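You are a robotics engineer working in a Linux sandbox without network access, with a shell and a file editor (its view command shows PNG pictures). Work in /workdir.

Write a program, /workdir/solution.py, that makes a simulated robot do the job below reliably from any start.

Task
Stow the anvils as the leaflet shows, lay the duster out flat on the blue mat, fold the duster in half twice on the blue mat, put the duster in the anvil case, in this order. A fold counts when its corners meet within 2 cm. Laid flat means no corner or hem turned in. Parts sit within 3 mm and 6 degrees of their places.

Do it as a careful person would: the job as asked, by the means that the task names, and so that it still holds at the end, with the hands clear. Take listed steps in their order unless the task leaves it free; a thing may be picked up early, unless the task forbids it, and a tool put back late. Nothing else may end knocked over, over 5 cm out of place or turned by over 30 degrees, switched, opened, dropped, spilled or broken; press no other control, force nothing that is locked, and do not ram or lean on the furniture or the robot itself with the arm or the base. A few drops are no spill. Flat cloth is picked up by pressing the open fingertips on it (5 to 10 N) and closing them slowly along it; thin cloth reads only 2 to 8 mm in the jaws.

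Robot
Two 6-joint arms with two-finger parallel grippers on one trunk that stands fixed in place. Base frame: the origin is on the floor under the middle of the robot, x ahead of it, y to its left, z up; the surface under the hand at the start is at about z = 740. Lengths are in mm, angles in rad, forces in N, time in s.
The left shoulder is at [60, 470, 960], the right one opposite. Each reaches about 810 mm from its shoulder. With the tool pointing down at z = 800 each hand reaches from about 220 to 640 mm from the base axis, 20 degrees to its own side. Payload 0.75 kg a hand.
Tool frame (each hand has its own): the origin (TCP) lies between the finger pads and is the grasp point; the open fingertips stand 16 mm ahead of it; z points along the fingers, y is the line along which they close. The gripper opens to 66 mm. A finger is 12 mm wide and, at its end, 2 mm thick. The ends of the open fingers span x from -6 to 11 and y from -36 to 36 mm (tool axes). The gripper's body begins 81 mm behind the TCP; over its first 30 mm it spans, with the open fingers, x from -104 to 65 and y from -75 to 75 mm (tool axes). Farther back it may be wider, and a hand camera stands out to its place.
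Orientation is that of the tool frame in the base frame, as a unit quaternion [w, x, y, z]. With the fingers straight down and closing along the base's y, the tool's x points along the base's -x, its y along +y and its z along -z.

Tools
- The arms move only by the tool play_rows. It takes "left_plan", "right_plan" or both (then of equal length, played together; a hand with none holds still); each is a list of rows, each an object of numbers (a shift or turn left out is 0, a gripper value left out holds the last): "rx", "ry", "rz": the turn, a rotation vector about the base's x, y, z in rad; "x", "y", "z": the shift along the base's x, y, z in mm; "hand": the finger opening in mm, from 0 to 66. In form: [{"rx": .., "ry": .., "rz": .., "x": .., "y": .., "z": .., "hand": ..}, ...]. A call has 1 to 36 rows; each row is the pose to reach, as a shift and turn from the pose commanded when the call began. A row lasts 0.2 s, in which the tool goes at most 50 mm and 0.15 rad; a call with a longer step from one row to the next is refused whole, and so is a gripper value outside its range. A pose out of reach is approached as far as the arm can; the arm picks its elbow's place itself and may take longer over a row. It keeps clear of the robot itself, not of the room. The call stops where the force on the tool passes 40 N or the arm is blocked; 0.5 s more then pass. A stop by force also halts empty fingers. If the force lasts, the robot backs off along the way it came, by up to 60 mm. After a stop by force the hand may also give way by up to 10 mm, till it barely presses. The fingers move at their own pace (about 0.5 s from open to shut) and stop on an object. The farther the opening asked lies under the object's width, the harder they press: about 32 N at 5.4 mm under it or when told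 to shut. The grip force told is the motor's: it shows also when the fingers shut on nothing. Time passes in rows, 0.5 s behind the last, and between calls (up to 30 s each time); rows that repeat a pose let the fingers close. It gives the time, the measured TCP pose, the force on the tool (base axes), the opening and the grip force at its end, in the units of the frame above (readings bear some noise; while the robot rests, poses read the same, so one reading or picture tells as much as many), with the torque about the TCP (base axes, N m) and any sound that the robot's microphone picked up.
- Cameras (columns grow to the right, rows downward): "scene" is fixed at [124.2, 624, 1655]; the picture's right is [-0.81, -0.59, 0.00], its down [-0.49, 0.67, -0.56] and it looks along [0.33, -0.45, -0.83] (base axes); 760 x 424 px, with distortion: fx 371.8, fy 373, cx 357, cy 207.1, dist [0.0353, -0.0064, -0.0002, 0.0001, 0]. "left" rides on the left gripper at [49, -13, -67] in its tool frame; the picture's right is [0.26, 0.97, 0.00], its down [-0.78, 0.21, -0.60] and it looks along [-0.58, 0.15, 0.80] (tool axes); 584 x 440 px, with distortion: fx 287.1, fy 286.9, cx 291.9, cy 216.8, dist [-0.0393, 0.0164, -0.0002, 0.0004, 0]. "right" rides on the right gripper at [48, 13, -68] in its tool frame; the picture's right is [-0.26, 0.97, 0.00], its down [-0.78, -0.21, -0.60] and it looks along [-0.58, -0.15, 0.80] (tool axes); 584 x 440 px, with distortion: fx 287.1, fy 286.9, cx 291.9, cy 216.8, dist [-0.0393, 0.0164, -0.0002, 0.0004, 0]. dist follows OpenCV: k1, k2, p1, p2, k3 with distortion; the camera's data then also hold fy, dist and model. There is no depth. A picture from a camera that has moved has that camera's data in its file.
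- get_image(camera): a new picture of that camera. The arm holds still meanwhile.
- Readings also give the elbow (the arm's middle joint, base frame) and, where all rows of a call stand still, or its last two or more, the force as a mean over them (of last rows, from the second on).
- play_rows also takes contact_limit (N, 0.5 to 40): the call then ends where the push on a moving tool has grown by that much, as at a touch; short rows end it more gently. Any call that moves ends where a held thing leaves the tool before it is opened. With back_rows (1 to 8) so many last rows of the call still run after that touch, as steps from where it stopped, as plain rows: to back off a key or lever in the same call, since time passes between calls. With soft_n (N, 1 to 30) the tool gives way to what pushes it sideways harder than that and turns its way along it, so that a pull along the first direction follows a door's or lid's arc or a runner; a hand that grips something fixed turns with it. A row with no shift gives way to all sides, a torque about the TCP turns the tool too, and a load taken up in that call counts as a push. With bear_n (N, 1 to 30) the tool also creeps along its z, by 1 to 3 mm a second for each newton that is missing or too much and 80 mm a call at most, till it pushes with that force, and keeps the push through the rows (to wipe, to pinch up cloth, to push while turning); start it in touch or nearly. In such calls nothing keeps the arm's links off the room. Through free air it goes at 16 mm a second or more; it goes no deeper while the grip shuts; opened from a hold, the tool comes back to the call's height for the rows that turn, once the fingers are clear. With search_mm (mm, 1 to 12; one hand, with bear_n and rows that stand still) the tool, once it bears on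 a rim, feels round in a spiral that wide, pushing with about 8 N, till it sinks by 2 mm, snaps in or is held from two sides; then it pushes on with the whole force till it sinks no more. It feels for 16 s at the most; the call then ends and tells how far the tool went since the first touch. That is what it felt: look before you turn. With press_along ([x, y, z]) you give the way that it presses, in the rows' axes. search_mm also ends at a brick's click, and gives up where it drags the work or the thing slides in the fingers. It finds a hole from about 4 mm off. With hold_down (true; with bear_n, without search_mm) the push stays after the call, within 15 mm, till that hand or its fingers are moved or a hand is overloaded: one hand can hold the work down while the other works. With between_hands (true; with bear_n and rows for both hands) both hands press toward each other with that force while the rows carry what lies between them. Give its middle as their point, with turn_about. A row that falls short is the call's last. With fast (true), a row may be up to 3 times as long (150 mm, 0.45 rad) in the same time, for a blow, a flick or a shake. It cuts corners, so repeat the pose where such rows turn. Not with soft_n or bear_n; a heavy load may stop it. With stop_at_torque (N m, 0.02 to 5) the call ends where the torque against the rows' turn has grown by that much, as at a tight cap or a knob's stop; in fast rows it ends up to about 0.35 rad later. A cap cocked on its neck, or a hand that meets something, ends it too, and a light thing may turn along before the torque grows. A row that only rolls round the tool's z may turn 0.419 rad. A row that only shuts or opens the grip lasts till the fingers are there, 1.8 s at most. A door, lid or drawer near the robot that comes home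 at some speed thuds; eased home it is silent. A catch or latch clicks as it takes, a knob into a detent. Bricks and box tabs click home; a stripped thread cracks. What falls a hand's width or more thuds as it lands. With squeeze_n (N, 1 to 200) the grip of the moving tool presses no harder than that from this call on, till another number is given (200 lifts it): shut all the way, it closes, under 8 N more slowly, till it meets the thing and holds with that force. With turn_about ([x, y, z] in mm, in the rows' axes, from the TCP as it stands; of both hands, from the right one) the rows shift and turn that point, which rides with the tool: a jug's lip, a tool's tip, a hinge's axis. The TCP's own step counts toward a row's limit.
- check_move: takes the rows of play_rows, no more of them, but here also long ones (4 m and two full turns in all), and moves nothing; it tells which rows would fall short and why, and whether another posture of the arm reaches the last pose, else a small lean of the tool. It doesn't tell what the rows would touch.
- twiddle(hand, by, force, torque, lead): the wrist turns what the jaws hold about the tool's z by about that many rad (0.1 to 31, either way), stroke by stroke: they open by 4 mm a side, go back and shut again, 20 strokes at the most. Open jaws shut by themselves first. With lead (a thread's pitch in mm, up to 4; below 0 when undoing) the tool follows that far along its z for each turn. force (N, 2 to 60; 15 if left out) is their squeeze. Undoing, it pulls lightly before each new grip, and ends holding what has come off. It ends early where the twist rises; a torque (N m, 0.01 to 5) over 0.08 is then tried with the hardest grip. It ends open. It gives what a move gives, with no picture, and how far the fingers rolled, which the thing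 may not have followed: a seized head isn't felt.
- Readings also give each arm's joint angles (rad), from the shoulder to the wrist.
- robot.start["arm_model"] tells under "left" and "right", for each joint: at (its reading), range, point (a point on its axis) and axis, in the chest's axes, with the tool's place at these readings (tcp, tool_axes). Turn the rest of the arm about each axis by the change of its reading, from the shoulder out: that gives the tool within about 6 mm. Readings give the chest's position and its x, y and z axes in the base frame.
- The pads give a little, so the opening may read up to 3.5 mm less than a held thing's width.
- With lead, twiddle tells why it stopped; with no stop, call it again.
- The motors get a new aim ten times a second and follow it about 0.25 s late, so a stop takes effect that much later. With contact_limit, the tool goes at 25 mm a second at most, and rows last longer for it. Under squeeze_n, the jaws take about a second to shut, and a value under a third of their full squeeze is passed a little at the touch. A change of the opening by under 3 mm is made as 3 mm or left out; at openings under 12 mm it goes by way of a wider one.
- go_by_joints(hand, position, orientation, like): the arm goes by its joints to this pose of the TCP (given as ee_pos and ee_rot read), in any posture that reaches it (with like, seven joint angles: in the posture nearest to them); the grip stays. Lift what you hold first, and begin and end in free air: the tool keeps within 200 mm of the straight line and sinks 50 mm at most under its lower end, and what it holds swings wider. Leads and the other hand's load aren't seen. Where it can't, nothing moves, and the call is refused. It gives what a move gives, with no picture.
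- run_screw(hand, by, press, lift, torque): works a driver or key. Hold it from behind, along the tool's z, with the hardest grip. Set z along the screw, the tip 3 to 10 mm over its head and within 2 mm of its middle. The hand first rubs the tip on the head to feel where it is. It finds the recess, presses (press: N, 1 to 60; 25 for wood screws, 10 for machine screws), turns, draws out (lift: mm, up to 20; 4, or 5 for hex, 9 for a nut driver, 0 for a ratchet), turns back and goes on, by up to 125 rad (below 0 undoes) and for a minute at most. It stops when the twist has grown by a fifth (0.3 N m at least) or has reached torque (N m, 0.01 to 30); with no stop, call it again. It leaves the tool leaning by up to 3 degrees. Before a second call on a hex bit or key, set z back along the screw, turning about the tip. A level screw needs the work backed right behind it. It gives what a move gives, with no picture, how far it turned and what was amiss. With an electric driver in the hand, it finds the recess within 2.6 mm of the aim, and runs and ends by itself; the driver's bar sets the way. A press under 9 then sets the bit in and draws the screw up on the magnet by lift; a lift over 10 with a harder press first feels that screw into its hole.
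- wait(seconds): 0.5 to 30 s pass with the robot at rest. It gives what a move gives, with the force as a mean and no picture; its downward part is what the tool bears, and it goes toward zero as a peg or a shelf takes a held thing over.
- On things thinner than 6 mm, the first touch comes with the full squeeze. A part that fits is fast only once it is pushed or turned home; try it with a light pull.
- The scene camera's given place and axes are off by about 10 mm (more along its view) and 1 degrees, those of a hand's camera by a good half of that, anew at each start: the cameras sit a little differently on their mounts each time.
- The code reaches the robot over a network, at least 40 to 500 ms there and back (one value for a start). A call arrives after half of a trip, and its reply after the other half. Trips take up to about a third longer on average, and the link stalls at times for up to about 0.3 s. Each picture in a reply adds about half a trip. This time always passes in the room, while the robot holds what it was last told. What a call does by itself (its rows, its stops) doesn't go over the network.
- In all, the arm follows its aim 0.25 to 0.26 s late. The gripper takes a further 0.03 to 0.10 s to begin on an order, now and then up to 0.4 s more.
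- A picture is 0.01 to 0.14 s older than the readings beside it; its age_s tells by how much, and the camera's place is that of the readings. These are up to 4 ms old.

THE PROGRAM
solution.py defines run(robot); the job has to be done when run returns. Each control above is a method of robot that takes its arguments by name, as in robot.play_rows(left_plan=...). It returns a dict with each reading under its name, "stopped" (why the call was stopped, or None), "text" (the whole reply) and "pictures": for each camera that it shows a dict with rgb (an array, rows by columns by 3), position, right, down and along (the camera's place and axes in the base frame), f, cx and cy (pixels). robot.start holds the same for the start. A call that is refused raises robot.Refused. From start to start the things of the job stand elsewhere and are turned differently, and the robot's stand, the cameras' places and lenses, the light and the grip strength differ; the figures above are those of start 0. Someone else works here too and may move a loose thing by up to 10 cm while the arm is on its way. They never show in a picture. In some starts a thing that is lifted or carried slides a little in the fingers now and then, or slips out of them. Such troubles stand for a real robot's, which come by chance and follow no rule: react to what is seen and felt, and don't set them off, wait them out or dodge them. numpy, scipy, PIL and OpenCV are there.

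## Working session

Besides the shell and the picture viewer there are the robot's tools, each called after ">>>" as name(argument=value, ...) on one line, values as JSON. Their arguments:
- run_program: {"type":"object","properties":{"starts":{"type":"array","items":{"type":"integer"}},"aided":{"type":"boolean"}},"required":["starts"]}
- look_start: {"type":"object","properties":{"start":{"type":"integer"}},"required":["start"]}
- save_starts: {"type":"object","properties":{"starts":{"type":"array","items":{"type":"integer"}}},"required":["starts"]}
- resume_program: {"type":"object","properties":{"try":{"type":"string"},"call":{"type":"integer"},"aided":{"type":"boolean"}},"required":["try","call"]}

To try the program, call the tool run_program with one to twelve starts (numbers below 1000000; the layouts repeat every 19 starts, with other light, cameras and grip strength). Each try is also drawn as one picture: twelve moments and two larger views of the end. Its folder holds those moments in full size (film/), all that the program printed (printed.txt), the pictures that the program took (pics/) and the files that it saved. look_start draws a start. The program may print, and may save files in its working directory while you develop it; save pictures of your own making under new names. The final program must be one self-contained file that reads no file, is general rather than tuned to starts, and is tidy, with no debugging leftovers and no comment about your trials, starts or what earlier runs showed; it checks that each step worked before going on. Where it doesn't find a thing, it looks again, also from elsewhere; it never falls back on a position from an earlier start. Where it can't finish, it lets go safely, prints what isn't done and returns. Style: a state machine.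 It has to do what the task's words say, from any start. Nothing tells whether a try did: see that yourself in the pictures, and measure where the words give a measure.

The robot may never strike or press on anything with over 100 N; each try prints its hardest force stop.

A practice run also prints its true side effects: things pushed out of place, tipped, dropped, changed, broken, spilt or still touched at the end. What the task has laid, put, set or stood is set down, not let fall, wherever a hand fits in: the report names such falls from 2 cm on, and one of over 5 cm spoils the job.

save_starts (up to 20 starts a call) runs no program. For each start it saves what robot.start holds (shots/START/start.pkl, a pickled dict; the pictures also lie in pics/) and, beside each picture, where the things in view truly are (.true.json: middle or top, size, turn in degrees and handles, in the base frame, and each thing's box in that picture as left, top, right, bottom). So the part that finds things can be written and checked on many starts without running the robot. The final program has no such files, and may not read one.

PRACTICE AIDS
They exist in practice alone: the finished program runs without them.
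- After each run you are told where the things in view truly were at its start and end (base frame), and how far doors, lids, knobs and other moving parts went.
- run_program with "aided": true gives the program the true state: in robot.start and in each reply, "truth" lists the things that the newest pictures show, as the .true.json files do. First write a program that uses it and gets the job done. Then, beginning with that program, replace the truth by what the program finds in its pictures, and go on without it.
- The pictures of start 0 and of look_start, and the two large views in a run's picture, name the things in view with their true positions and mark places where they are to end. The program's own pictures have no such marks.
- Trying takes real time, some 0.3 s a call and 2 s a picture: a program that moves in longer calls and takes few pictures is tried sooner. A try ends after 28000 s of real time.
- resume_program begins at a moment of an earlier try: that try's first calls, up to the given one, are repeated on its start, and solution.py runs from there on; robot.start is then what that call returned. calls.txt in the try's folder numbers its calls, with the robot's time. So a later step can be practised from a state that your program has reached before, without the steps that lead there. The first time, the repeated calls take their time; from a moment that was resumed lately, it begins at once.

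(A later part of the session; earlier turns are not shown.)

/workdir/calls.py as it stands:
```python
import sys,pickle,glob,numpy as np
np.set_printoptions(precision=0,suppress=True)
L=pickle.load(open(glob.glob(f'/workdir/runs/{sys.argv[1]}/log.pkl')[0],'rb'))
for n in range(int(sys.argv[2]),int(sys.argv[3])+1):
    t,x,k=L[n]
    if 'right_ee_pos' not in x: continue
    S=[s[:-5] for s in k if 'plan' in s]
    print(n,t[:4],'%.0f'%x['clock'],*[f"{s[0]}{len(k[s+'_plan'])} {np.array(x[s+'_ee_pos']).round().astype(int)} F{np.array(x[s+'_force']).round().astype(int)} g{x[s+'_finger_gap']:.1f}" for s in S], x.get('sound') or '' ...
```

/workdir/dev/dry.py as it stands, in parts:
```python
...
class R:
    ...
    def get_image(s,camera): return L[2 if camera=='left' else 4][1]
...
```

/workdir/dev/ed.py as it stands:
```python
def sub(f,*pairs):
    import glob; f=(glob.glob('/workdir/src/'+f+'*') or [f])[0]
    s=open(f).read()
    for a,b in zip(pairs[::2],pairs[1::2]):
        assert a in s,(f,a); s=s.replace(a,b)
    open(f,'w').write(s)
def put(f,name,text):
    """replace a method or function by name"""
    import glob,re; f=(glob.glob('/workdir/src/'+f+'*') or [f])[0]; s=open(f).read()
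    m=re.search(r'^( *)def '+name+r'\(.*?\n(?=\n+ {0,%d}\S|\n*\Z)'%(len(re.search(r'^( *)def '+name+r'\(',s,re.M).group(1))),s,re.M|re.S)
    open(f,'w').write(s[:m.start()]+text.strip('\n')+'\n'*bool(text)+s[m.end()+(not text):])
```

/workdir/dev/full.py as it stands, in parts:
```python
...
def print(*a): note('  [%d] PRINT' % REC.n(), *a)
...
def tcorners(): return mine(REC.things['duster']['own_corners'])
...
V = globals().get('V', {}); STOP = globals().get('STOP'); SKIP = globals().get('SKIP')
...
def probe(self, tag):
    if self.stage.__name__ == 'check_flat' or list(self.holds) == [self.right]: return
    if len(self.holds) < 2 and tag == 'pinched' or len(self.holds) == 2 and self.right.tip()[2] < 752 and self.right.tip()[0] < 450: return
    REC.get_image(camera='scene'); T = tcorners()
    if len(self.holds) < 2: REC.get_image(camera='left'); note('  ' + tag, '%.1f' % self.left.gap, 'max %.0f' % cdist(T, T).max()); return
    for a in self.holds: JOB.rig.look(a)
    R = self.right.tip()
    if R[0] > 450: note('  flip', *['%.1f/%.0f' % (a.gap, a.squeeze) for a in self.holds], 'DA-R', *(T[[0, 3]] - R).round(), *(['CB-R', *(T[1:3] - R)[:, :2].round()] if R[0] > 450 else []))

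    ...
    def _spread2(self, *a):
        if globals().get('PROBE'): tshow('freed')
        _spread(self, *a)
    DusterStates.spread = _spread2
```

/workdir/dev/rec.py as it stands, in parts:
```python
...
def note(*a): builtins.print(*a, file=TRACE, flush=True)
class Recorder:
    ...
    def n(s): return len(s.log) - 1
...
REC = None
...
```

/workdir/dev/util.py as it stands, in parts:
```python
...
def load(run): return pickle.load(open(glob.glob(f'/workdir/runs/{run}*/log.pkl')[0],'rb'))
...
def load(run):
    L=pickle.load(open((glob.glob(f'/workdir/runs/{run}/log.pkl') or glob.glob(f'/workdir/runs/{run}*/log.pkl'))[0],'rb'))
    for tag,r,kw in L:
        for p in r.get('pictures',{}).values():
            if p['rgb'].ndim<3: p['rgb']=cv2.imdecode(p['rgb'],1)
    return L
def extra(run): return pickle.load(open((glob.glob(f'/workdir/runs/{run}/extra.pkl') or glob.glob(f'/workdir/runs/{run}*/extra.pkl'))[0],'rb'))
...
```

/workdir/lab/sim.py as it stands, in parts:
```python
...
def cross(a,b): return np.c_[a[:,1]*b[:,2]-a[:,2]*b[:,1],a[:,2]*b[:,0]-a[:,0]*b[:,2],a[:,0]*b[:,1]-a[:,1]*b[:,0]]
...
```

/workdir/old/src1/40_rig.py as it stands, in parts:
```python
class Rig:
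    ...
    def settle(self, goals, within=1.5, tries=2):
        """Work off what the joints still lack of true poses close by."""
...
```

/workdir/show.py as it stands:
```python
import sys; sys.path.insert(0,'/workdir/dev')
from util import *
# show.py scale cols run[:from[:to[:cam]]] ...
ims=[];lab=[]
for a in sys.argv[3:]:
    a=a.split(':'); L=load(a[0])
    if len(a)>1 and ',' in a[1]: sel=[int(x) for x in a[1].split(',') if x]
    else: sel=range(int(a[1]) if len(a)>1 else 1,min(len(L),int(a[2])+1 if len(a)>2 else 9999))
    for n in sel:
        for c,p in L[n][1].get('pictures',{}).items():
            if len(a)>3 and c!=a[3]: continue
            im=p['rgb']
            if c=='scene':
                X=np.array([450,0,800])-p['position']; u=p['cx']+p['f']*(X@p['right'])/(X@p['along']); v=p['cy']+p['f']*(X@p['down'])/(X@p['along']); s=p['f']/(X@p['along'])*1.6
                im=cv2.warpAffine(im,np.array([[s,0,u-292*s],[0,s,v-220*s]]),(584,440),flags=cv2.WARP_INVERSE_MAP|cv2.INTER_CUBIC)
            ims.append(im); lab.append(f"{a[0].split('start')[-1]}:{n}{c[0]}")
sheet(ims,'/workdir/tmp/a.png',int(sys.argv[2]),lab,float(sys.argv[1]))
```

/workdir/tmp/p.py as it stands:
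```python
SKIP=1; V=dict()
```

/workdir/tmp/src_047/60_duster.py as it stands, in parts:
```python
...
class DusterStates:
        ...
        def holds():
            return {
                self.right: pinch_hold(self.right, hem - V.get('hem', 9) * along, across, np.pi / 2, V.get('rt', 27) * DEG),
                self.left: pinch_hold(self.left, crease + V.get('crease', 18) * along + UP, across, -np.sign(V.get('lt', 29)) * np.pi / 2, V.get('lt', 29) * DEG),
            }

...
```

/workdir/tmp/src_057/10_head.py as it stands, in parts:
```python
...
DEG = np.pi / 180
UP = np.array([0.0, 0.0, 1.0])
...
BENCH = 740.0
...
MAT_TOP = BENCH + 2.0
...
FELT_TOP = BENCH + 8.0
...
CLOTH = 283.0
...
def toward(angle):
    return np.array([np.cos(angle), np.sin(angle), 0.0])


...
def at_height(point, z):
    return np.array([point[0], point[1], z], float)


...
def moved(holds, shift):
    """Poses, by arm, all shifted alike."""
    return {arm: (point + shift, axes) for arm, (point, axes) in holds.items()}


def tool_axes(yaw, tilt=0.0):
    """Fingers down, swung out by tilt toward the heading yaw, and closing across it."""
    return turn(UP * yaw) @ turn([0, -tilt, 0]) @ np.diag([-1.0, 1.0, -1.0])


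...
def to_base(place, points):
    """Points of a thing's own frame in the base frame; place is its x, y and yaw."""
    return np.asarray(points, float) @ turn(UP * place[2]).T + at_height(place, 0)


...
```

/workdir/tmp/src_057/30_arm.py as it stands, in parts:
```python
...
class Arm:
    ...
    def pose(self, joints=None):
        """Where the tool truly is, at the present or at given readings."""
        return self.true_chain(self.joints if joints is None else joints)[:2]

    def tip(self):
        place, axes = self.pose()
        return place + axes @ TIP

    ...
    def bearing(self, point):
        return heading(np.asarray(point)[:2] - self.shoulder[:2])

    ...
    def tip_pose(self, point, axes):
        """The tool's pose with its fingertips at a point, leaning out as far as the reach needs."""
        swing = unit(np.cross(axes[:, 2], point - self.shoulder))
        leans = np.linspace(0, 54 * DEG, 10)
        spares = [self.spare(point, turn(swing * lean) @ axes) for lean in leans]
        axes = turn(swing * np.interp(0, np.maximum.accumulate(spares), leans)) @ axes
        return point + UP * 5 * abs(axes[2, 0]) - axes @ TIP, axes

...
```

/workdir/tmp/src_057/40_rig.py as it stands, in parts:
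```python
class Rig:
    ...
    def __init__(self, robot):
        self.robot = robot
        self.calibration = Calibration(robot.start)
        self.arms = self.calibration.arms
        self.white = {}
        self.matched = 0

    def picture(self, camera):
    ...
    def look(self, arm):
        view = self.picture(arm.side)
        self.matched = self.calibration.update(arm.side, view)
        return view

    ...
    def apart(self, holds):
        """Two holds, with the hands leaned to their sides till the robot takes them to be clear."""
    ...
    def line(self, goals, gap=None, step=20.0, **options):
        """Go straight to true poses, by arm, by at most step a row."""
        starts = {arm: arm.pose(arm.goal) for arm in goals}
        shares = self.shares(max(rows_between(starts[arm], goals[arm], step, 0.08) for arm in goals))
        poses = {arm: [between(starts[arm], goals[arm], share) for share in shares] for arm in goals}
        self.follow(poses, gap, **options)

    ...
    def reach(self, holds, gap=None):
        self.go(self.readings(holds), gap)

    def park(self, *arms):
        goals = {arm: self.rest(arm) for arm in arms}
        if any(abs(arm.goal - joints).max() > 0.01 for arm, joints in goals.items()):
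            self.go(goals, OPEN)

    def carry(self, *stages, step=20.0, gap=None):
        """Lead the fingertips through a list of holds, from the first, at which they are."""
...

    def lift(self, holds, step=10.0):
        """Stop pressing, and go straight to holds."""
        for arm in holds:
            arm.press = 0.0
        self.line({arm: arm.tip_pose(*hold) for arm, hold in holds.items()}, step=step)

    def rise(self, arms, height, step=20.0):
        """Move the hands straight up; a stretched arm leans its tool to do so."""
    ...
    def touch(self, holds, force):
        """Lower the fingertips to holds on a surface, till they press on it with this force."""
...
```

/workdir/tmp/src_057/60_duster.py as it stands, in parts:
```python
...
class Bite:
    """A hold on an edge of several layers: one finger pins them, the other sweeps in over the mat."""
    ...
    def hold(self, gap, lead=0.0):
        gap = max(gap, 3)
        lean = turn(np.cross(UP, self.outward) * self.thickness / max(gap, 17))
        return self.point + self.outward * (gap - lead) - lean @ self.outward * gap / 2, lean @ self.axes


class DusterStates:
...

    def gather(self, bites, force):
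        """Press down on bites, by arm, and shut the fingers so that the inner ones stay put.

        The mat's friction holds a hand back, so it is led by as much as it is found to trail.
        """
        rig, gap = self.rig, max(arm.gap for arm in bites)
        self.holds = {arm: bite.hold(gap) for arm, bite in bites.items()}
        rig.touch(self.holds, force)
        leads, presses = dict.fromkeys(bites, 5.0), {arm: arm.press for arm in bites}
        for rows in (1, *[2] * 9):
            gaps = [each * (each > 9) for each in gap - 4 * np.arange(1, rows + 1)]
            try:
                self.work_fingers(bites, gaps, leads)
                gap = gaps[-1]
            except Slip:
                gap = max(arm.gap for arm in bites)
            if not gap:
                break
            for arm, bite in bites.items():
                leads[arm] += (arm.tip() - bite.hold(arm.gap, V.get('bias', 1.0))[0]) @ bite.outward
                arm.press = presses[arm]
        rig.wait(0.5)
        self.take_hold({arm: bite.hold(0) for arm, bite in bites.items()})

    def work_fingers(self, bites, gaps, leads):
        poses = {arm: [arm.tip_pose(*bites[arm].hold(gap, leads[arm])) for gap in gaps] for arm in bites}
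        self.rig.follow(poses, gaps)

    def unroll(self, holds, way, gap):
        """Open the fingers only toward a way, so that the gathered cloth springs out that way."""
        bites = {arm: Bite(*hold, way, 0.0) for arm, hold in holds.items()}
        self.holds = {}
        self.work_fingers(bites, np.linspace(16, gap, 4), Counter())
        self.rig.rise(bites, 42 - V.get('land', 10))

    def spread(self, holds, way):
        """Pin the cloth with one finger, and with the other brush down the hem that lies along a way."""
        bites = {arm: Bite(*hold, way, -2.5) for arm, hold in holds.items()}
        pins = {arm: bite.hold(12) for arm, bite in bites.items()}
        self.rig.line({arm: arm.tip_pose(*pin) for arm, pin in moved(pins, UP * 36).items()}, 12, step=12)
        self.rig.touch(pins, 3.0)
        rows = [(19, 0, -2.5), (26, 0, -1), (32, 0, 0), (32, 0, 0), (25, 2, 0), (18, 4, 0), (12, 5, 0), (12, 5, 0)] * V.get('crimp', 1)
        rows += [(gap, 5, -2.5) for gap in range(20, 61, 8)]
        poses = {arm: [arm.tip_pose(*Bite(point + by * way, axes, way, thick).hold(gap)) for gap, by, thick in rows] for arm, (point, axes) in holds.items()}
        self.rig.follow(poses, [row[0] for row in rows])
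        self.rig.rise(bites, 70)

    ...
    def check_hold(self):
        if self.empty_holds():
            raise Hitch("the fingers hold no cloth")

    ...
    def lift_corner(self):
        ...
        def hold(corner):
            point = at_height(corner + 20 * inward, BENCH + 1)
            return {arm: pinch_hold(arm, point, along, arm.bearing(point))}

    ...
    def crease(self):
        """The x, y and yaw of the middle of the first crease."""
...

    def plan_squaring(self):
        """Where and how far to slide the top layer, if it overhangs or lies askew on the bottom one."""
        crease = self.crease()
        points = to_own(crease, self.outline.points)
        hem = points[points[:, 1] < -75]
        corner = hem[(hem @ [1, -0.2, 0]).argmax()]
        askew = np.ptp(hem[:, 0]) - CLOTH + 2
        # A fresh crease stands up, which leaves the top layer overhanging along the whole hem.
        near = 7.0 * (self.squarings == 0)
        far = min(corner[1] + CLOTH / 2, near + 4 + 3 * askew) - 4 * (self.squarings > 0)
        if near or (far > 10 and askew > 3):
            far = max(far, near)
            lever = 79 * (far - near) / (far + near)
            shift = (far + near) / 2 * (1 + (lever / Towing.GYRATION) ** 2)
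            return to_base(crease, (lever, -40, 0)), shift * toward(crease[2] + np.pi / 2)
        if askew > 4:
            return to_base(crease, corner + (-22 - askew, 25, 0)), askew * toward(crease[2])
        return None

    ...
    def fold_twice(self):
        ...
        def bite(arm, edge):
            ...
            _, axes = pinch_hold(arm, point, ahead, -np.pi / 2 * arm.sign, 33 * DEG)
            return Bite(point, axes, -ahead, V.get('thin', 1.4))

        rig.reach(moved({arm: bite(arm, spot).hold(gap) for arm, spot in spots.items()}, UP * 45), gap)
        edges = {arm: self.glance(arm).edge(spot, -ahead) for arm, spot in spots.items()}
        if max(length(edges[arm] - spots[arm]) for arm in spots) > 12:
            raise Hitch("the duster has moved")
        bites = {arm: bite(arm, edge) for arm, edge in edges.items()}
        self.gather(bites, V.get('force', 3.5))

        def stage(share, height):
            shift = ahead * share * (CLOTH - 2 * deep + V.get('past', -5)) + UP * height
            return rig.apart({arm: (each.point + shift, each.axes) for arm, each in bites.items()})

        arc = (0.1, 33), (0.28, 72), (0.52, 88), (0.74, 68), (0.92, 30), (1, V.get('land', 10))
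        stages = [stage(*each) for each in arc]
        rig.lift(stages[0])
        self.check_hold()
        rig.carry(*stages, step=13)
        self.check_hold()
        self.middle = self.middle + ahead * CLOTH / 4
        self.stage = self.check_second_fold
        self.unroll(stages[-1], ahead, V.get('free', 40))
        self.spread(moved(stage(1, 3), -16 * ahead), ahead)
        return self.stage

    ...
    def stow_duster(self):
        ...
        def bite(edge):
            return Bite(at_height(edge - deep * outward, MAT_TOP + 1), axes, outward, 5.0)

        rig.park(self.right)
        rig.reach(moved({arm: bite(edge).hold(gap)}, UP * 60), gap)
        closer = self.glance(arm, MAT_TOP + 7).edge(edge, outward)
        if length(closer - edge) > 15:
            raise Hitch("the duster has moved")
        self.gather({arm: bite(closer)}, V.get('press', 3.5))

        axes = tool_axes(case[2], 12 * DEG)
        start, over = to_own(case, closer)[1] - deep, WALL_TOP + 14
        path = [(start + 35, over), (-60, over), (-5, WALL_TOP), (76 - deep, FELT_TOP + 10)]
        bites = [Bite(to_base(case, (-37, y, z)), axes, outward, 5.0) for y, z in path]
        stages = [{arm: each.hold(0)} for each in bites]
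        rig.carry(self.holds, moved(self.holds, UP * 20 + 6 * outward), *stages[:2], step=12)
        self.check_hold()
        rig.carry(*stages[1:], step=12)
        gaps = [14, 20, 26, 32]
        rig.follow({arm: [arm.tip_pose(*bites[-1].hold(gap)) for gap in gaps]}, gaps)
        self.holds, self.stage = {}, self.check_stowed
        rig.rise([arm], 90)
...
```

View /workdir/tmp/a.png

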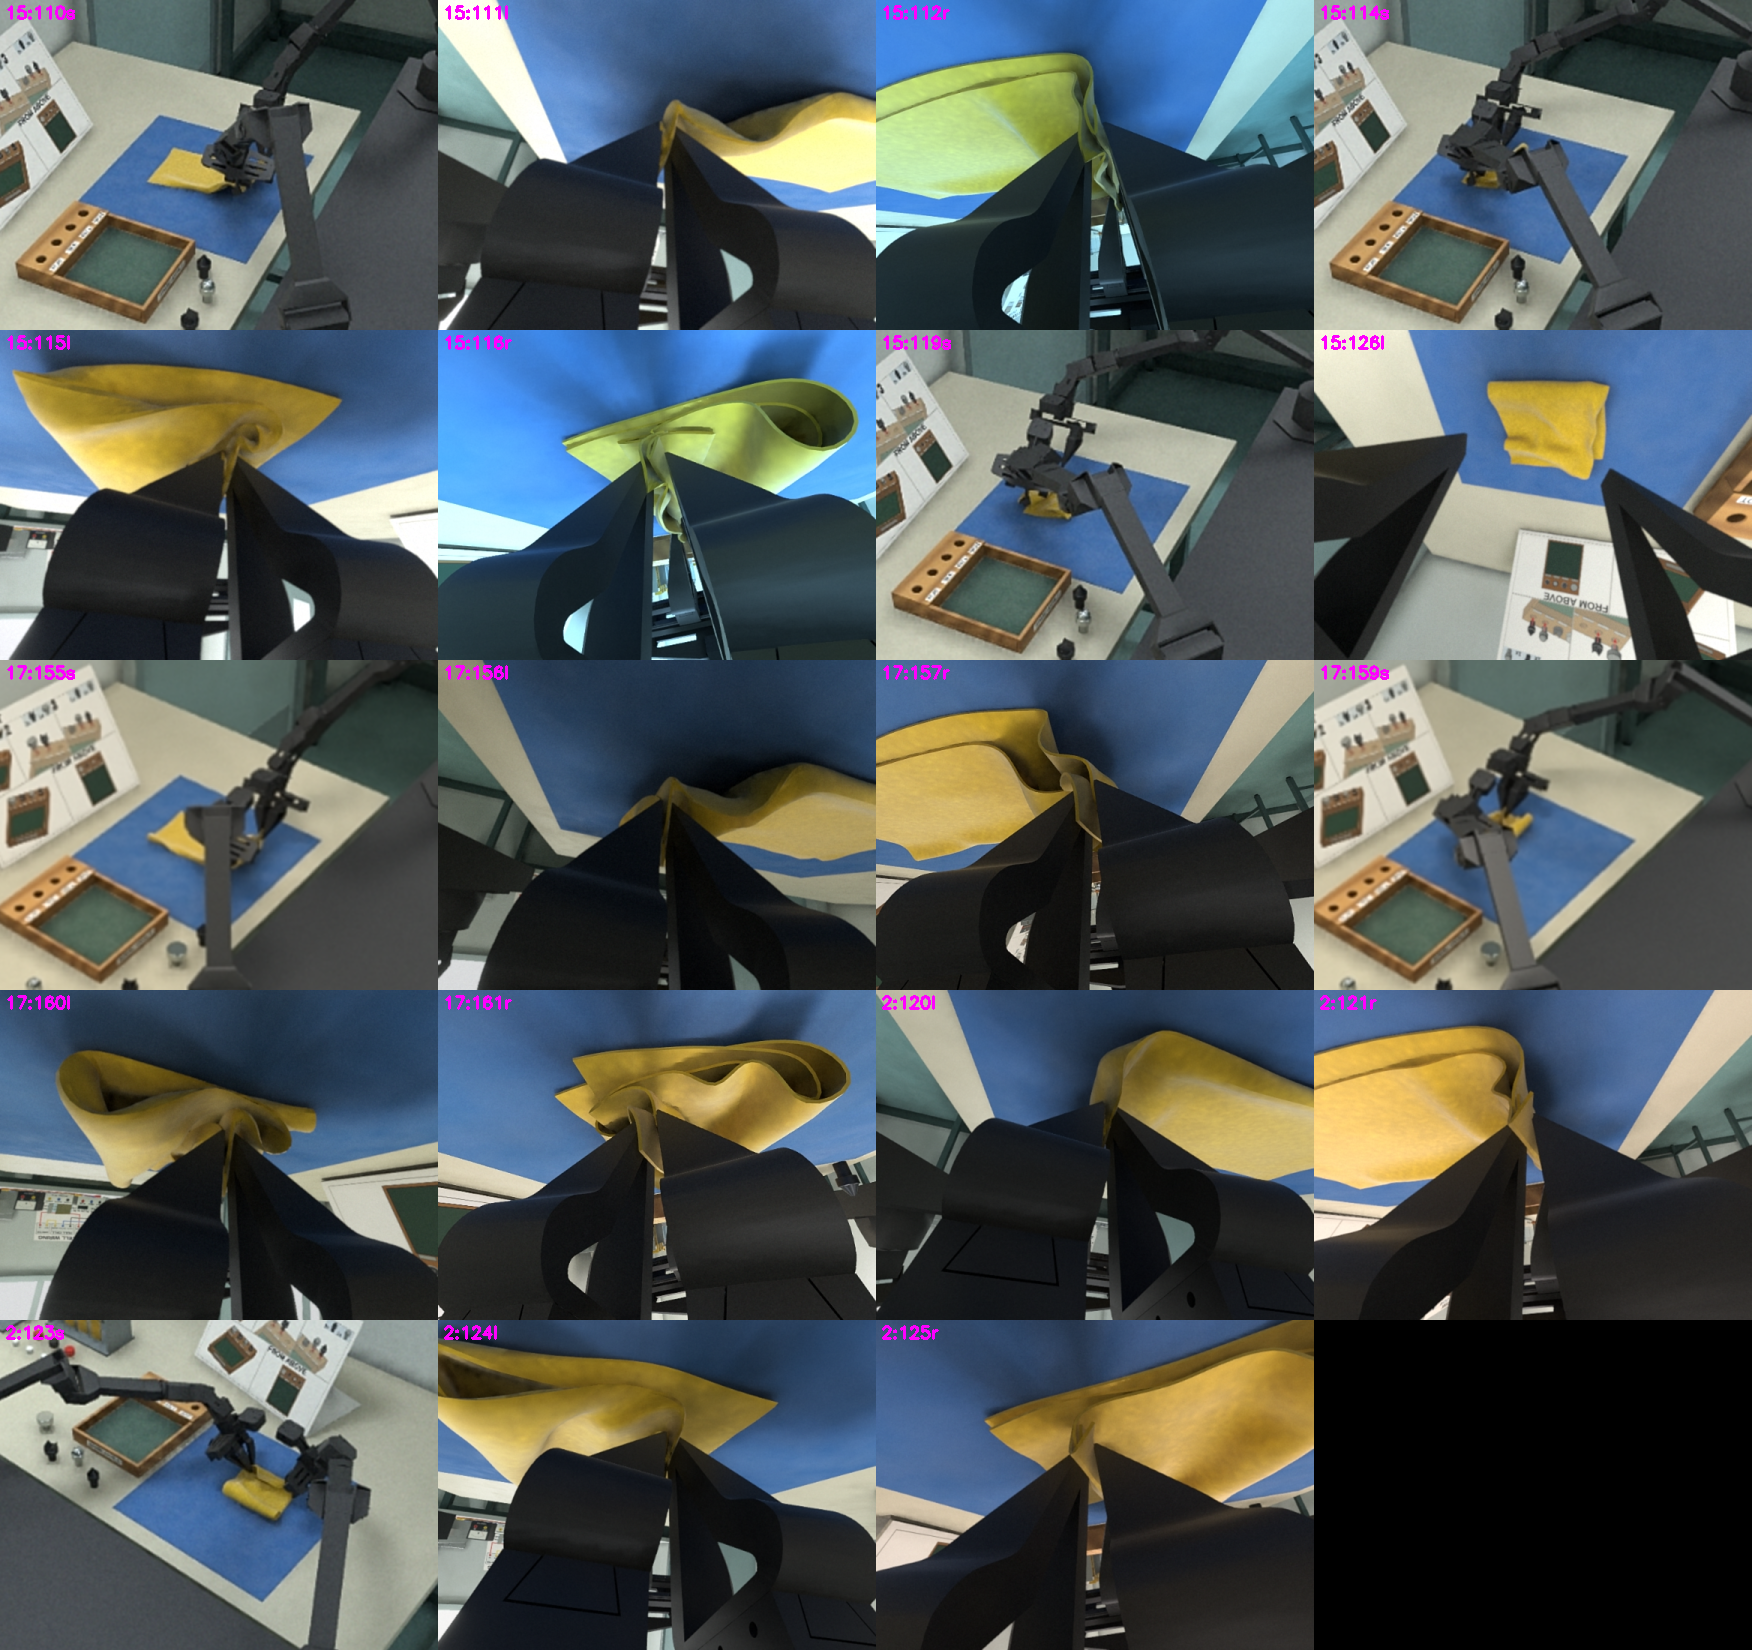

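```bash
cd /workdir; cat > tmp/q.py <<'EOF'
import sys; sys.path.insert(0,'/workdir/dev')
from util import *
import json
for s in range(19):
    for f in sorted(glob.glob(f'/workdir/shots/{s}/pics/*.true.json')):
        T=json.load(open(f)); T=T if isinstance(T,list) else T.get('things',T)
        d={t['name']:t for t in T}
        if 'duster' in d and 'blue mat' in d:
            c=np.array(d['duster']['own_corners'])-[0,d['blue mat']['top'][1]-200,0]; print(s,d['blue mat']['top'][1],'B',c[2,:2].round(),'A',c[3,:2].round()); break
EOF
python tmp/q.py; cat runs/036_start13/trace.txt | cut -c1-170 | tail -12; python calls.py 036_start13 70 84 | cut -c1-170; python show.py 0.75 4 036_start13:72:102
```

```text
0 25.0 B [658.  24.] A [390. 108.]
1 -25.0 B [619.  -7.] A [338. -30.]
2 -25.0 B [713. -12.] A [434.  23.]
3 75.0 B [618. 100.] A [361. -14.]
4 -25.0 B [658. -37.] A [381.  18.]
5 -125.0 B [565.  69.] A [284.  64.]
6 -125.0 B [702.   1.] A [439.  98.]
7 -25.0 B [584.  46.] A [306.   1.]
8 -125.0 B [630.  39.] A [361. -45.]
9 -25.0 B [597.   4.] A [317.  30.]
10 -25.0 B [641. 104.] A [362.  67.]
11 25.0 B [602. -27.] A [325.  23.]
12 -125.0 B [623.  52.] A [341.  55.]
13 -75.0 B [718. -76.] A [452.  18.]
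14 -125.0 B [732. -19.] A [468.  78.]
15 -25.0 B [613.  19.] A [344. 104.]
16 -25.0 B [645.  29.] A [368.  76.]
17 -25.0 B [664. -61.] A [390.   6.]
18 -25.0 B [649. -55.] A [393.  64.]
  [25] held flat  change [ 1.   0.1 -1.8] err [-0.6 -0.4  1.2] lean 3 0
  [47] held vee  change [-5.   1.1  6. ] err [ 4.8  0.6 -4.5] lean 3 0
  [63] held ball  change [-1.5  0.2  0.1] err [ 0.3 -0.5  0.4] lean 3 0
  [77] play_rows stopped in row 1 (left hand): the held thing left the tool; the commanded pose is now the measured one
  [77] PRINT Hitch in insert_anvil: stopped in row 1 (left hand): the held thing left the tool; the commanded pose is now the measured one
[77-78] let_go find_anvil
  [101] PRINT Stopped: the spot anvil is nowhere to be seen.
70 play 133 l16 [293 152 885] F[ 6 -6 -2] g65.9 
71 play 135 l6 [293 153 825] F[ 0 -1  3] g65.9 
73 play 138 l6 [294 155 784] F[0 0 3] g50.0 
75 play 140 l2 [294 155 784] F[-4  2  4] g27.1 
76 play 143 l8 [293 155 861] F[ 0 -1 -8] g27.1 
77 play 144 l18 [299 153 866] F[ 2 -4  1] g0.0 
78 play 146 l4 [300 150 899] F[ 1 -1 -6] g0.0 
79 play 150 l17 [283 157 938] F[-6  8 -2] g65.7 
80 go_b 151 
82 play 154 l5 [296 205 956] F[ 7 -7 -1] g65.7 
84 play 158 l7 [332  77 957] F[-8 10 -3] g65.7 
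```

View /workdir/tmp/a.png

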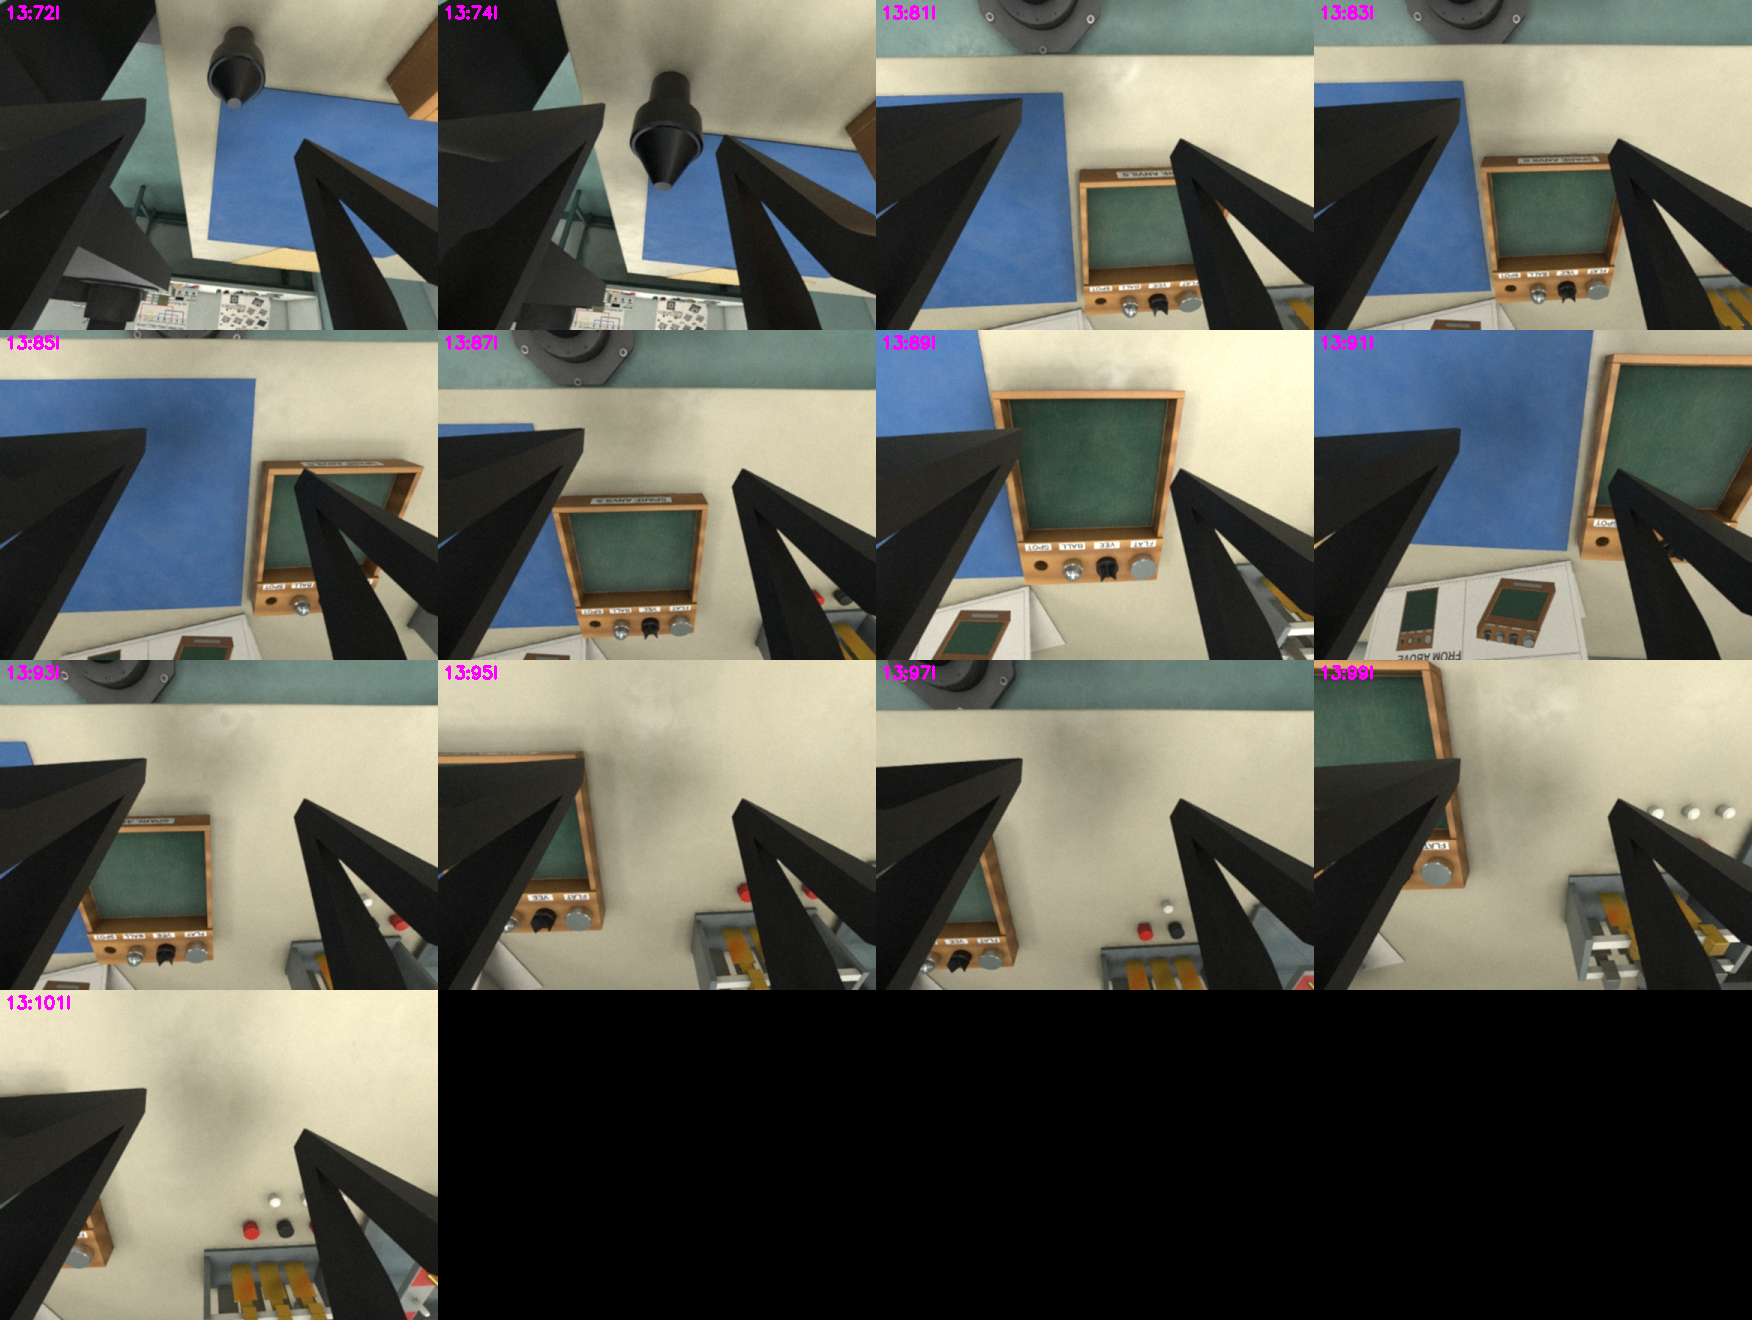

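```bash
cd /workdir; python dev/g1.py s 057 056 | cut -c1-200; cat dev/ed.py; sed -n 70,160p src/10_head.py; grep -n "def \|^class " src/27_anvil.py; sed -n 1,60p dev/mock.py
```

```text
56_10 l F9 0 -1 4 0 -2 7 g3 | d CDA [0 7] [2 3] [ 7 16]
56_12 l F6 -3 -5 12 8 0 -4 g3 | d CDA [5 8] [9 7] [1 2]
56_3 l F6 8 3 1 3 0 2 g3 | d CDA [ 1 15] [ 5 14] [ 3 10]
56_48 l F6 1 1 1 5 3 2 g4 | d CDA [4 9] [7 4] [3 5]
56_69 l F7 -2 -1 4 0 2 4 g3 | d CDA [6 5] [6 5] [1 0]
57_0 l F6 2 3 4 -1 1 3 g3 | d CDA [0 2] [-1 12] [ 0 13]
57_1 l F7 -4 -3 -4 3 3 3 g4 | d CDA [ 2 10] [2 1] [4 2]
57_11 l F8 0 9 2 2 2 5 g3 | d CDA [ 7 15] [15 20] [16 21]
57_14 l F6 -3 -4 0 0 2 7 g3 | d CDA [0 3] [1 0] [0 5]
57_15 l F8 -3 -3 3 -1 7 2 g5 | d CDA [-1  1] [18 -5] [14 -7]
57_17 l F6 0 -1 -5 1 1 1 g6 | d CDA [7 0] [ -6 -10] [ 7 -2]
57_2 l F7 1 0 2 0 4 2 g8 | d CDA [11 10] [10  6] [ 8 12]
57_4 l F6 -2 -3 3 0 0 2 g3 | d CDA [ 0 -3] [  1 -10] [-1 -3]
57_5 l F8 -3 -3 1 2 2 1 g6 | d CDA [3 6] [2 4] [10 21]
57_6 l F8 -3 -3 6 5 3 0 g3 | d CDA [-1  1] [ 0 -2] [1 1]
57_8 l F6 -3 -3 -4 12 6 3 g7 | d CDA [1 4] [ 3 -2] [ 2 -4]
57_9 l F6 0 -1 2 5 3 1 g3 | d CDA [3 8] [4 1] [8 8]
def sub(f,*pairs):
    import glob; f=(glob.glob('/workdir/src/'+f+'*') or [f])[0]
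    s=open(f).read()
    for a,b in zip(pairs[::2],pairs[1::2]):
        assert a in s,(f,a); s=s.replace(a,b)
    open(f,'w').write(s)
def put(f,name,text):
    """replace a method or function by name"""
    import glob,re; f=(glob.glob('/workdir/src/'+f+'*') or [f])[0]; s=open(f).read()
    m=re.search(r'^( *)def '+name+r'\(.*?\n(?=\n+ {0,%d}\S|\n*\Z)'%(len(re.search(r'^( *)def '+name+r'\(',s,re.M).group(1))),s,re.M|re.S)
    open(f,'w').write(s[:m.start()]+text.strip('\n')+'\n'*bool(text)+s[m.end()+(not text):])

class Hitch(Exception):
    """A step went wrong, and can be tried again after letting go and looking."""


class Slip(Hitch):
    """A held thing has left the fingers."""


# ---------------------------------------------------------------- geometry


def turn(vector):
    """The rotation matrix of a rotation vector."""
    return cv2.Rodrigues(np.asarray(vector, float))[0]


def turn_of(matrix):
    """The rotation vector of a rotation matrix."""
    return Rotation.from_matrix(matrix).as_rotvec()


def unit(vector):
    return vector / (np.linalg.norm(vector, axis=-1, keepdims=True) + 1e-12)


def length(vector):
    return np.linalg.norm(vector, axis=-1)


def heading(vector):
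    return float(np.arctan2(vector[1], vector[0]))


def toward(angle):
    return np.array([np.cos(angle), np.sin(angle), 0.0])


def wrap(angle, period=2 * np.pi):
    return (angle + period / 2) % period - period / 2


def at_height(point, z):
    return np.array([point[0], point[1], z], float)


def level(vector):
    """A vector's level direction."""
    return unit(at_height(vector, 0))


def moved(holds, shift):
    """Poses, by arm, all shifted alike."""
    return {arm: (point + shift, axes) for arm, (point, axes) in holds.items()}


def tool_axes(yaw, tilt=0.0):
    """Fingers down, swung out by tilt toward the heading yaw, and closing across it."""
    return turn(UP * yaw) @ turn([0, -tilt, 0]) @ np.diag([-1.0, 1.0, -1.0])


def between(start, end, share):
    """The pose at a share of the way from one pose to another."""
    axes = turn(turn_of(end[1] @ start[1].T) * share) @ start[1]
    return start[0] + (end[0] - start[0]) * share, axes


def rows_between(start, end, shift, angle):
    """How many rows of at most this shift and angle lead from one pose to another."""
    return max(length(end[0] - start[0]) / shift, length(turn_of(end[1] @ start[1].T)) / angle)


def box_points(low, high, step=18.0):
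    spans = [np.linspace(*ends, 2 + int((ends[1] - ends[0]) / step)) for ends in zip(low, high)]
    return np.reshape(np.meshgrid(*spans), (3, -1)).T


def box_distance(points, low, high):
    return length(points - np.clip(points, low, high))


def to_base(place, points):
    """Points of a thing's own frame in the base frame; place is its x, y and yaw."""
    return np.asarray(points, float) @ turn(UP * place[2]).T + at_height(place, 0)


def to_own(place, points):
    return (np.asarray(points, float) - at_height(place, 0)) @ turn(UP * place[2])


4:def rings(*profile):
10:def wedge(sign):
16:class Shape:
19:    def __init__(self, radius, head, crown, dark):
40:def best(anvils):
44:class Anvil:
47:    def __init__(self, name, place, axes, score=0.0):
54:    def resting(cls, name, point, lean=0.0, yaw=0.0, spin=0.0):
59:    def carried(self, start, end):
64:    def changed(self, shift=0.0, swing=np.zeros(3)):
69:    def centred(self):
74:    def agrees_with(self, other):
79:    def edges(self, view):
106:    def matched(self, view, reach, step, held=False):
124:    def refined(self, view):
135:def seek(view, names, spots, fallen):
# kinematic dry run of the duster states with an ideal robot and a rectangular outline
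import sys; sys.path.insert(0,'/workdir/dev')
from util import *
source(globals()); V={}
L=pickle.load(open('/workdir/runs/052_start10/log.pkl','rb')); X=extra('052_start10')
def make(yc,st):
    rig=Rig(type('R',(),{'start':L[0][1]})); c=rig.calibration; c.state[:]=st; c.mat[:]=(485,yc,0); c.case[:]=(525,yc+320,0); rig.worst={}
    def play(paths,gaps=None,**k):
        for i,qs in enumerate(zip(*paths.values())):
            for a,q in zip(paths,qs):
                w=rig.worst; w['jump']=min(w.get('jump',0),-abs(q-a.goal).max()*57); cmd=a.command(q); a.joints=q; a.force=np.array([0,0,20]); a.squeeze=20; a.aim_known=True
                if gaps is not None: a.gap=max(3,gaps[i] if np.ndim(gaps) else gaps)
                P,R=a.body(q,a.gap); O=to_own(c.case,P)
                for k,v in dict(plat=(box_distance(P,*PLATFORM)-R).min(),case=min((box_distance(O,*b)-R).min() for b in CASE_BOXES),elbow=q[2]*57,wrist=q[4]*57,leaf=(705+0.3*(P[:,2]-740)-P[:,0]-R).min()).items(): w[k]=min(v,w.get(k,999))
            w['room']=min(w.get('room',999),rig.room({a:a.goal for a in rig.arms.values()},max(a.gap for a in paths),True))
    rig.play=play; rig.wait=lambda s:0
    for a in rig.arms.values(): a.goal=a.joints=rig.rest(a); a.aim_known=True
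    d=DusterStates(rig,None); d.glance=lambda *a:d.outline; return rig,d
def rect(d,c,w,h):
    o=Outline(d.places.mat,743); C=np.array([[w,h,0],[-w,h,0],[-w,-h,0],[w,-h,0]])/2+[*c,743]
    o.points=np.vstack([np.linspace(C[i-1],C[i],300) for i in range(4)]); o.hidden=np.zeros(1200,bool); o.ranges=np.zeros(1200); o.area=w*h; d.outline=o; d.middle=o.middle()
if __name__=='__main__':
  for yc in(-125,-25,25,75):
    rig,d=make(yc,X[61]['state']); y=25 if yc>0 else -70
    for f,a in((d.fold_once,(d.goal[:2],282,282)),(d.fold_twice,((444,y),282,141)),(d.stow_duster,((515,y),141,141))):
        rect(d,*a); rig.park(*rig.arms.values()); rig.worst={}
        try: f()
        except Hitch as e: print('HITCH',e)
        print(yc,f.__name__,{k:round(v) for k,v in rig.worst.items()})
  rig,d=make(-25,X[61]['state']); rect(d,(444,-70),282,137); print(d.plan_squaring()); d.square_fold(); print(d.plan_squaring()); rect(d,(480,-250),282,282); d.tow_duster(); d.smooth_duster()
```

```bash
cd /workdir; sed -n 16,78p src/27_anvil.py; cat > tmp/e.py <<'EOF'
import sys; sys.path.insert(0,'/workdir/dev')
from ed import *
sub('60','def gather(self, bites, force):','def gather(self, bites, force, creep):',
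 "leads[arm] += (arm.tip() - bite.hold(arm.gap, V.get('bias', 1.0))[0]) @ bite.outward","leads[arm] += 0.8 * (arm.tip() - bite.hold(arm.gap, creep)[0]) @ bite.outward",
 "self.gather(bites, V.get('force', 3.5))","self.gather(bites, V.get('force', 3.5), creep=3.0)",
 "V.get('press', 3.5))","V.get('press', 3.5), creep=-1.5)",
 "self.rig.rise(bites, 42 - V.get('land', 10))","self.rig.rise(bites, 32)",
 "point = at_height(corner + 20 * inward, BENCH + 1)","point = at_height(corner + 20 * inward + 14 * along, BENCH + 1)",
 """            shift = ahead * share * (CLOTH - 2 * deep + V.get('past', -5)) + UP * height
            return rig.apart({arm: (each.point + shift, each.axes) for arm, each in bites.items()})
""","""            shift = ahead * share * (CLOTH - 2 * deep + V.get('past', 1)) + UP * height
            inward = {self.left: 0.0, self.right: 6 * np.cross(UP, ahead)}
            return rig.apart({arm: (each.point + shift + inward[arm], each.axes) for arm, each in bites.items()})
""","V.get('land', 10))","V.get('land', 13))",
 """        rig.carry(*stages, step=13)
        self.check_hold()
""","""        rig.carry(*stages, step=13)
        landed = rig.settle(stages[-1])
        self.check_hold()
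""","self.unroll(stages[-1], ahead, V.get('free', 40))","self.unroll(landed, ahead)",
 "def unroll(self, holds, way, gap):","def unroll(self, holds, way):","np.linspace(16, gap, 4)","[16, 24, 32, 40]",
 "(76 - deep, FELT_TOP + 10)","(79 - deep, FELT_TOP + 10)","to_base(case, (-37, y, z))","to_base(case, (-33, y, z))",
 """            far = max(far, near)
""","""            if V.get('end', 1):
                return to_base(crease, (100, -40, 0)), (0.6 * max(far, 3) + 3.5) * toward(crease[2] + np.pi / 2)
            far = max(far, near)
""")
put('60','spread','''
    def spread(self, holds, way):
        """Pin the cloth with one finger, and with the other brush down the hem that lies along a way."""
        bites = {arm: Bite(*hold, way, V.get('brush', -4.0)) for arm, hold in holds.items()}
        pins = {arm: bite.hold(12) for arm, bite in bites.items()}
        self.rig.line({arm: arm.tip_pose(*pin) for arm, pin in moved(pins, UP * 36).items()}, 12, step=12)
        self.rig.touch(pins, 3.0)
        self.work_fingers(bites, [18, 24, 30, 37, 45, 53, 60], dict.fromkeys(bites, -5.0))
        self.rig.rise(bites, 70)
''')
sub('40','''    def lift(self, holds, step=10.0):''','''    def settle(self, holds):
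        """Lead the hands on by as much as they rest short of holds; returns where they are led to."""
        led = holds
        for _ in range(2):
            lacks = {arm: arm.tip_pose(*hold)[0] - arm.pose()[0] for arm, hold in holds.items()}
            if max(map(length, lacks.values())) < 2:
                break
            led = {arm: (point + 0.8 * lacks[arm], axes) for arm, (point, axes) in led.items()}
            self.lift(led)
        return led

    def lift(self, holds, step=10.0):''',"        self.matched = 0\n","","self.matched = self.calibration","self.calibration")
sub('/workdir/dev/full.py',"        _spread(self, *a)\n","""        _spread(self, *a)
        if V.get('close', 1):
            arm = self.right; self.rig.look(arm); REC.extra['close0'] = REC.n(), tcorners(); self.rig.park(self.left)
            p = at_height(a[0][arm][0] + (22, 12, 0), MAT_TOP + 50)
            self.rig.reach({arm: (p, tool_axes(arm.bearing(p) + 0.3, -6 * DEG))}, 0); self.rig.look(arm); REC.extra['close1'] = REC.n(), tcorners()
""","    if len(self.holds) < 2: REC.get_image(camera='left'); note('  ' + tag, '%.1f' % self.left.gap, 'max %.0f' % cdist(T, T).max()); return","    if len(self.holds) < 2: REC.get_image(camera='left'); note('  ' + tag, '%.1f' % self.left.gap, *(T[[1, 0, 3]] - T[2])[:, :2].round()); return",
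"if len(self.holds) < 2 and tag == 'pinched' or len(self.holds) == 2","if len(self.holds) == 2")
EOF
python tmp/e.py; python dev/mock.py 2>&1 | cut -c1-150 | head -14; echo "SKIP=1; PROBE=1; LATE=230; V=dict(); VS={(7,12,13,16,15):dict(force=5),(6,16,12,18):dict(press=5.5)}" > tmp/p.py; ./mk.sh tmp/p.py dev/full.py
```

```text
class Shape:
    """One kind of anvil, as convex parts stacked along z; z is 0 under the head."""

    def __init__(self, radius, head, crown, dark):
        self.radius, self.head, self.dark = radius, head, dark
        self.parts = [
            rings((SHANK_RADIUS - 1, -SHANK), (SHANK_RADIUS, 1 - SHANK), (SHANK_RADIUS, 0)),
            rings((radius - 0.2, 0), (radius - 0.2, head - 1)),
            rings((radius - 0.3, head - 0.8), (radius - 1, head)),
            *crown,
        ]
        self.points = np.vstack(self.parts)
        self.resting_lean = np.arctan2(SHANK, radius - SHANK_RADIUS - 0.6)


DOME = [(13.2 * np.cos(angle), 14 + 13 * np.sin(angle)) for angle in np.linspace(0, np.pi / 2, 7)]
SHAPES = {
    "flat": Shape(20.0, 16.0, [], dark=False),
    "vee": Shape(16.5, 11.0, [wedge(-1), wedge(1)], dark=True),
    "ball": Shape(15.0, 14.0, [rings(*DOME)], dark=False),
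    "spot": Shape(14.0, 14.0, [rings((12, 14), (2.5, 30))], dark=True),
}


def best(anvils):
    return max(anvils, key=lambda anvil: anvil.score)


class Anvil:
    """An anvil at a pose: the middle under its head, and axes with z up it and x along a groove."""

    def __init__(self, name, place, axes, score=0.0):
        self.name, self.shape = name, SHAPES[name]
        self.place, self.axes, self.score = place, axes, score
        self.middle = place + axes[:, 2] * self.shape.head / 2
        self.lean = float(np.arccos(np.clip(axes[2, 2], -1, 1)))

    @classmethod
    def resting(cls, name, point, lean=0.0, yaw=0.0, spin=0.0):
        """An anvil on the surface at a point, leaning toward the heading yaw."""
        axes = turn(UP * yaw) @ turn([0, lean, 0]) @ turn(UP * spin)
        return cls(name, point - UP * (SHAPES[name].points @ axes[2]).min(), axes)

    def carried(self, start, end):
        """This anvil after the tool that holds it has gone from one pose to another."""
        swing = end[1] @ start[1].T
        return Anvil(self.name, end[0] + swing @ (self.place - start[0]), swing @ self.axes)

    def changed(self, shift=0.0, swing=np.zeros(3)):
        """This anvil shifted, and turned about the middle of its head."""
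        axes = turn(swing) @ self.axes
        return Anvil(self.name, self.middle + shift - axes[:, 2] * self.shape.head / 2, axes)

    def centred(self):
        """This anvil, given in the tool's frame, as the shut fingers set it straight."""
        axis = self.axes[:, 2]
        return self.changed(self.middle * [0, -1, 0], np.cross(axis, unit(axis * [1, 0, 1])))

    def agrees_with(self, other):
        along, _, up = (self.axes * other.axes).sum(axis=0)
        same_groove = abs(along) > 0.98 or self.lean > 0.1
        return length(self.middle - other.middle) < 9 and up > 0.96 and same_groove

-125 fold_once {'jump': -8, 'plat': 4, 'case': 77, 'elbow': 36, 'wrist': 44, 'leaf': 113, 'room': 47}
-125 fold_twice {'jump': -10, 'plat': 51, 'case': 0, 'elbow': 38, 'wrist': 19, 'leaf': 92, 'room': 22}
-125 stow_duster {'jump': -7, 'plat': 119, 'case': 10, 'elbow': 53, 'wrist': 23, 'leaf': 172, 'room': 251}
-25 fold_once {'jump': -9, 'plat': 14, 'case': 162, 'elbow': 37, 'wrist': 39, 'leaf': 130, 'room': 30}
-25 fold_twice {'jump': -10, 'plat': 51, 'case': 92, 'elbow': 38, 'wrist': 19, 'leaf': 92, 'room': 22}
-25 stow_duster {'jump': -7, 'plat': 119, 'case': 10, 'elbow': 53, 'wrist': 23, 'leaf': 172, 'room': 251}
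25 fold_once {'jump': -9, 'plat': 18, 'case': 102, 'elbow': 37, 'wrist': 36, 'leaf': 127, 'room': 35}
25 fold_twice {'jump': -12, 'plat': 51, 'case': 60, 'elbow': 43, 'wrist': 18, 'leaf': 92, 'room': 22}
25 stow_duster {'jump': -7, 'plat': 122, 'case': 10, 'elbow': 52, 'wrist': 28, 'leaf': 134, 'room': 315}
75 fold_once {'jump': -9, 'plat': 18, 'case': 148, 'elbow': 37, 'wrist': 36, 'leaf': 121, 'room': 39}
75 fold_twice {'jump': -12, 'plat': 51, 'case': 108, 'elbow': 43, 'wrist': 18, 'leaf': 92, 'room': 22}
75 stow_duster {'jump': -6, 'plat': 122, 'case': 10, 'elbow': 52, 'wrist': 29, 'leaf': 134, 'room': 315}
(array([544. , -41.5,   0. ]), array([0. , 6.2, 0. ]))
None
```

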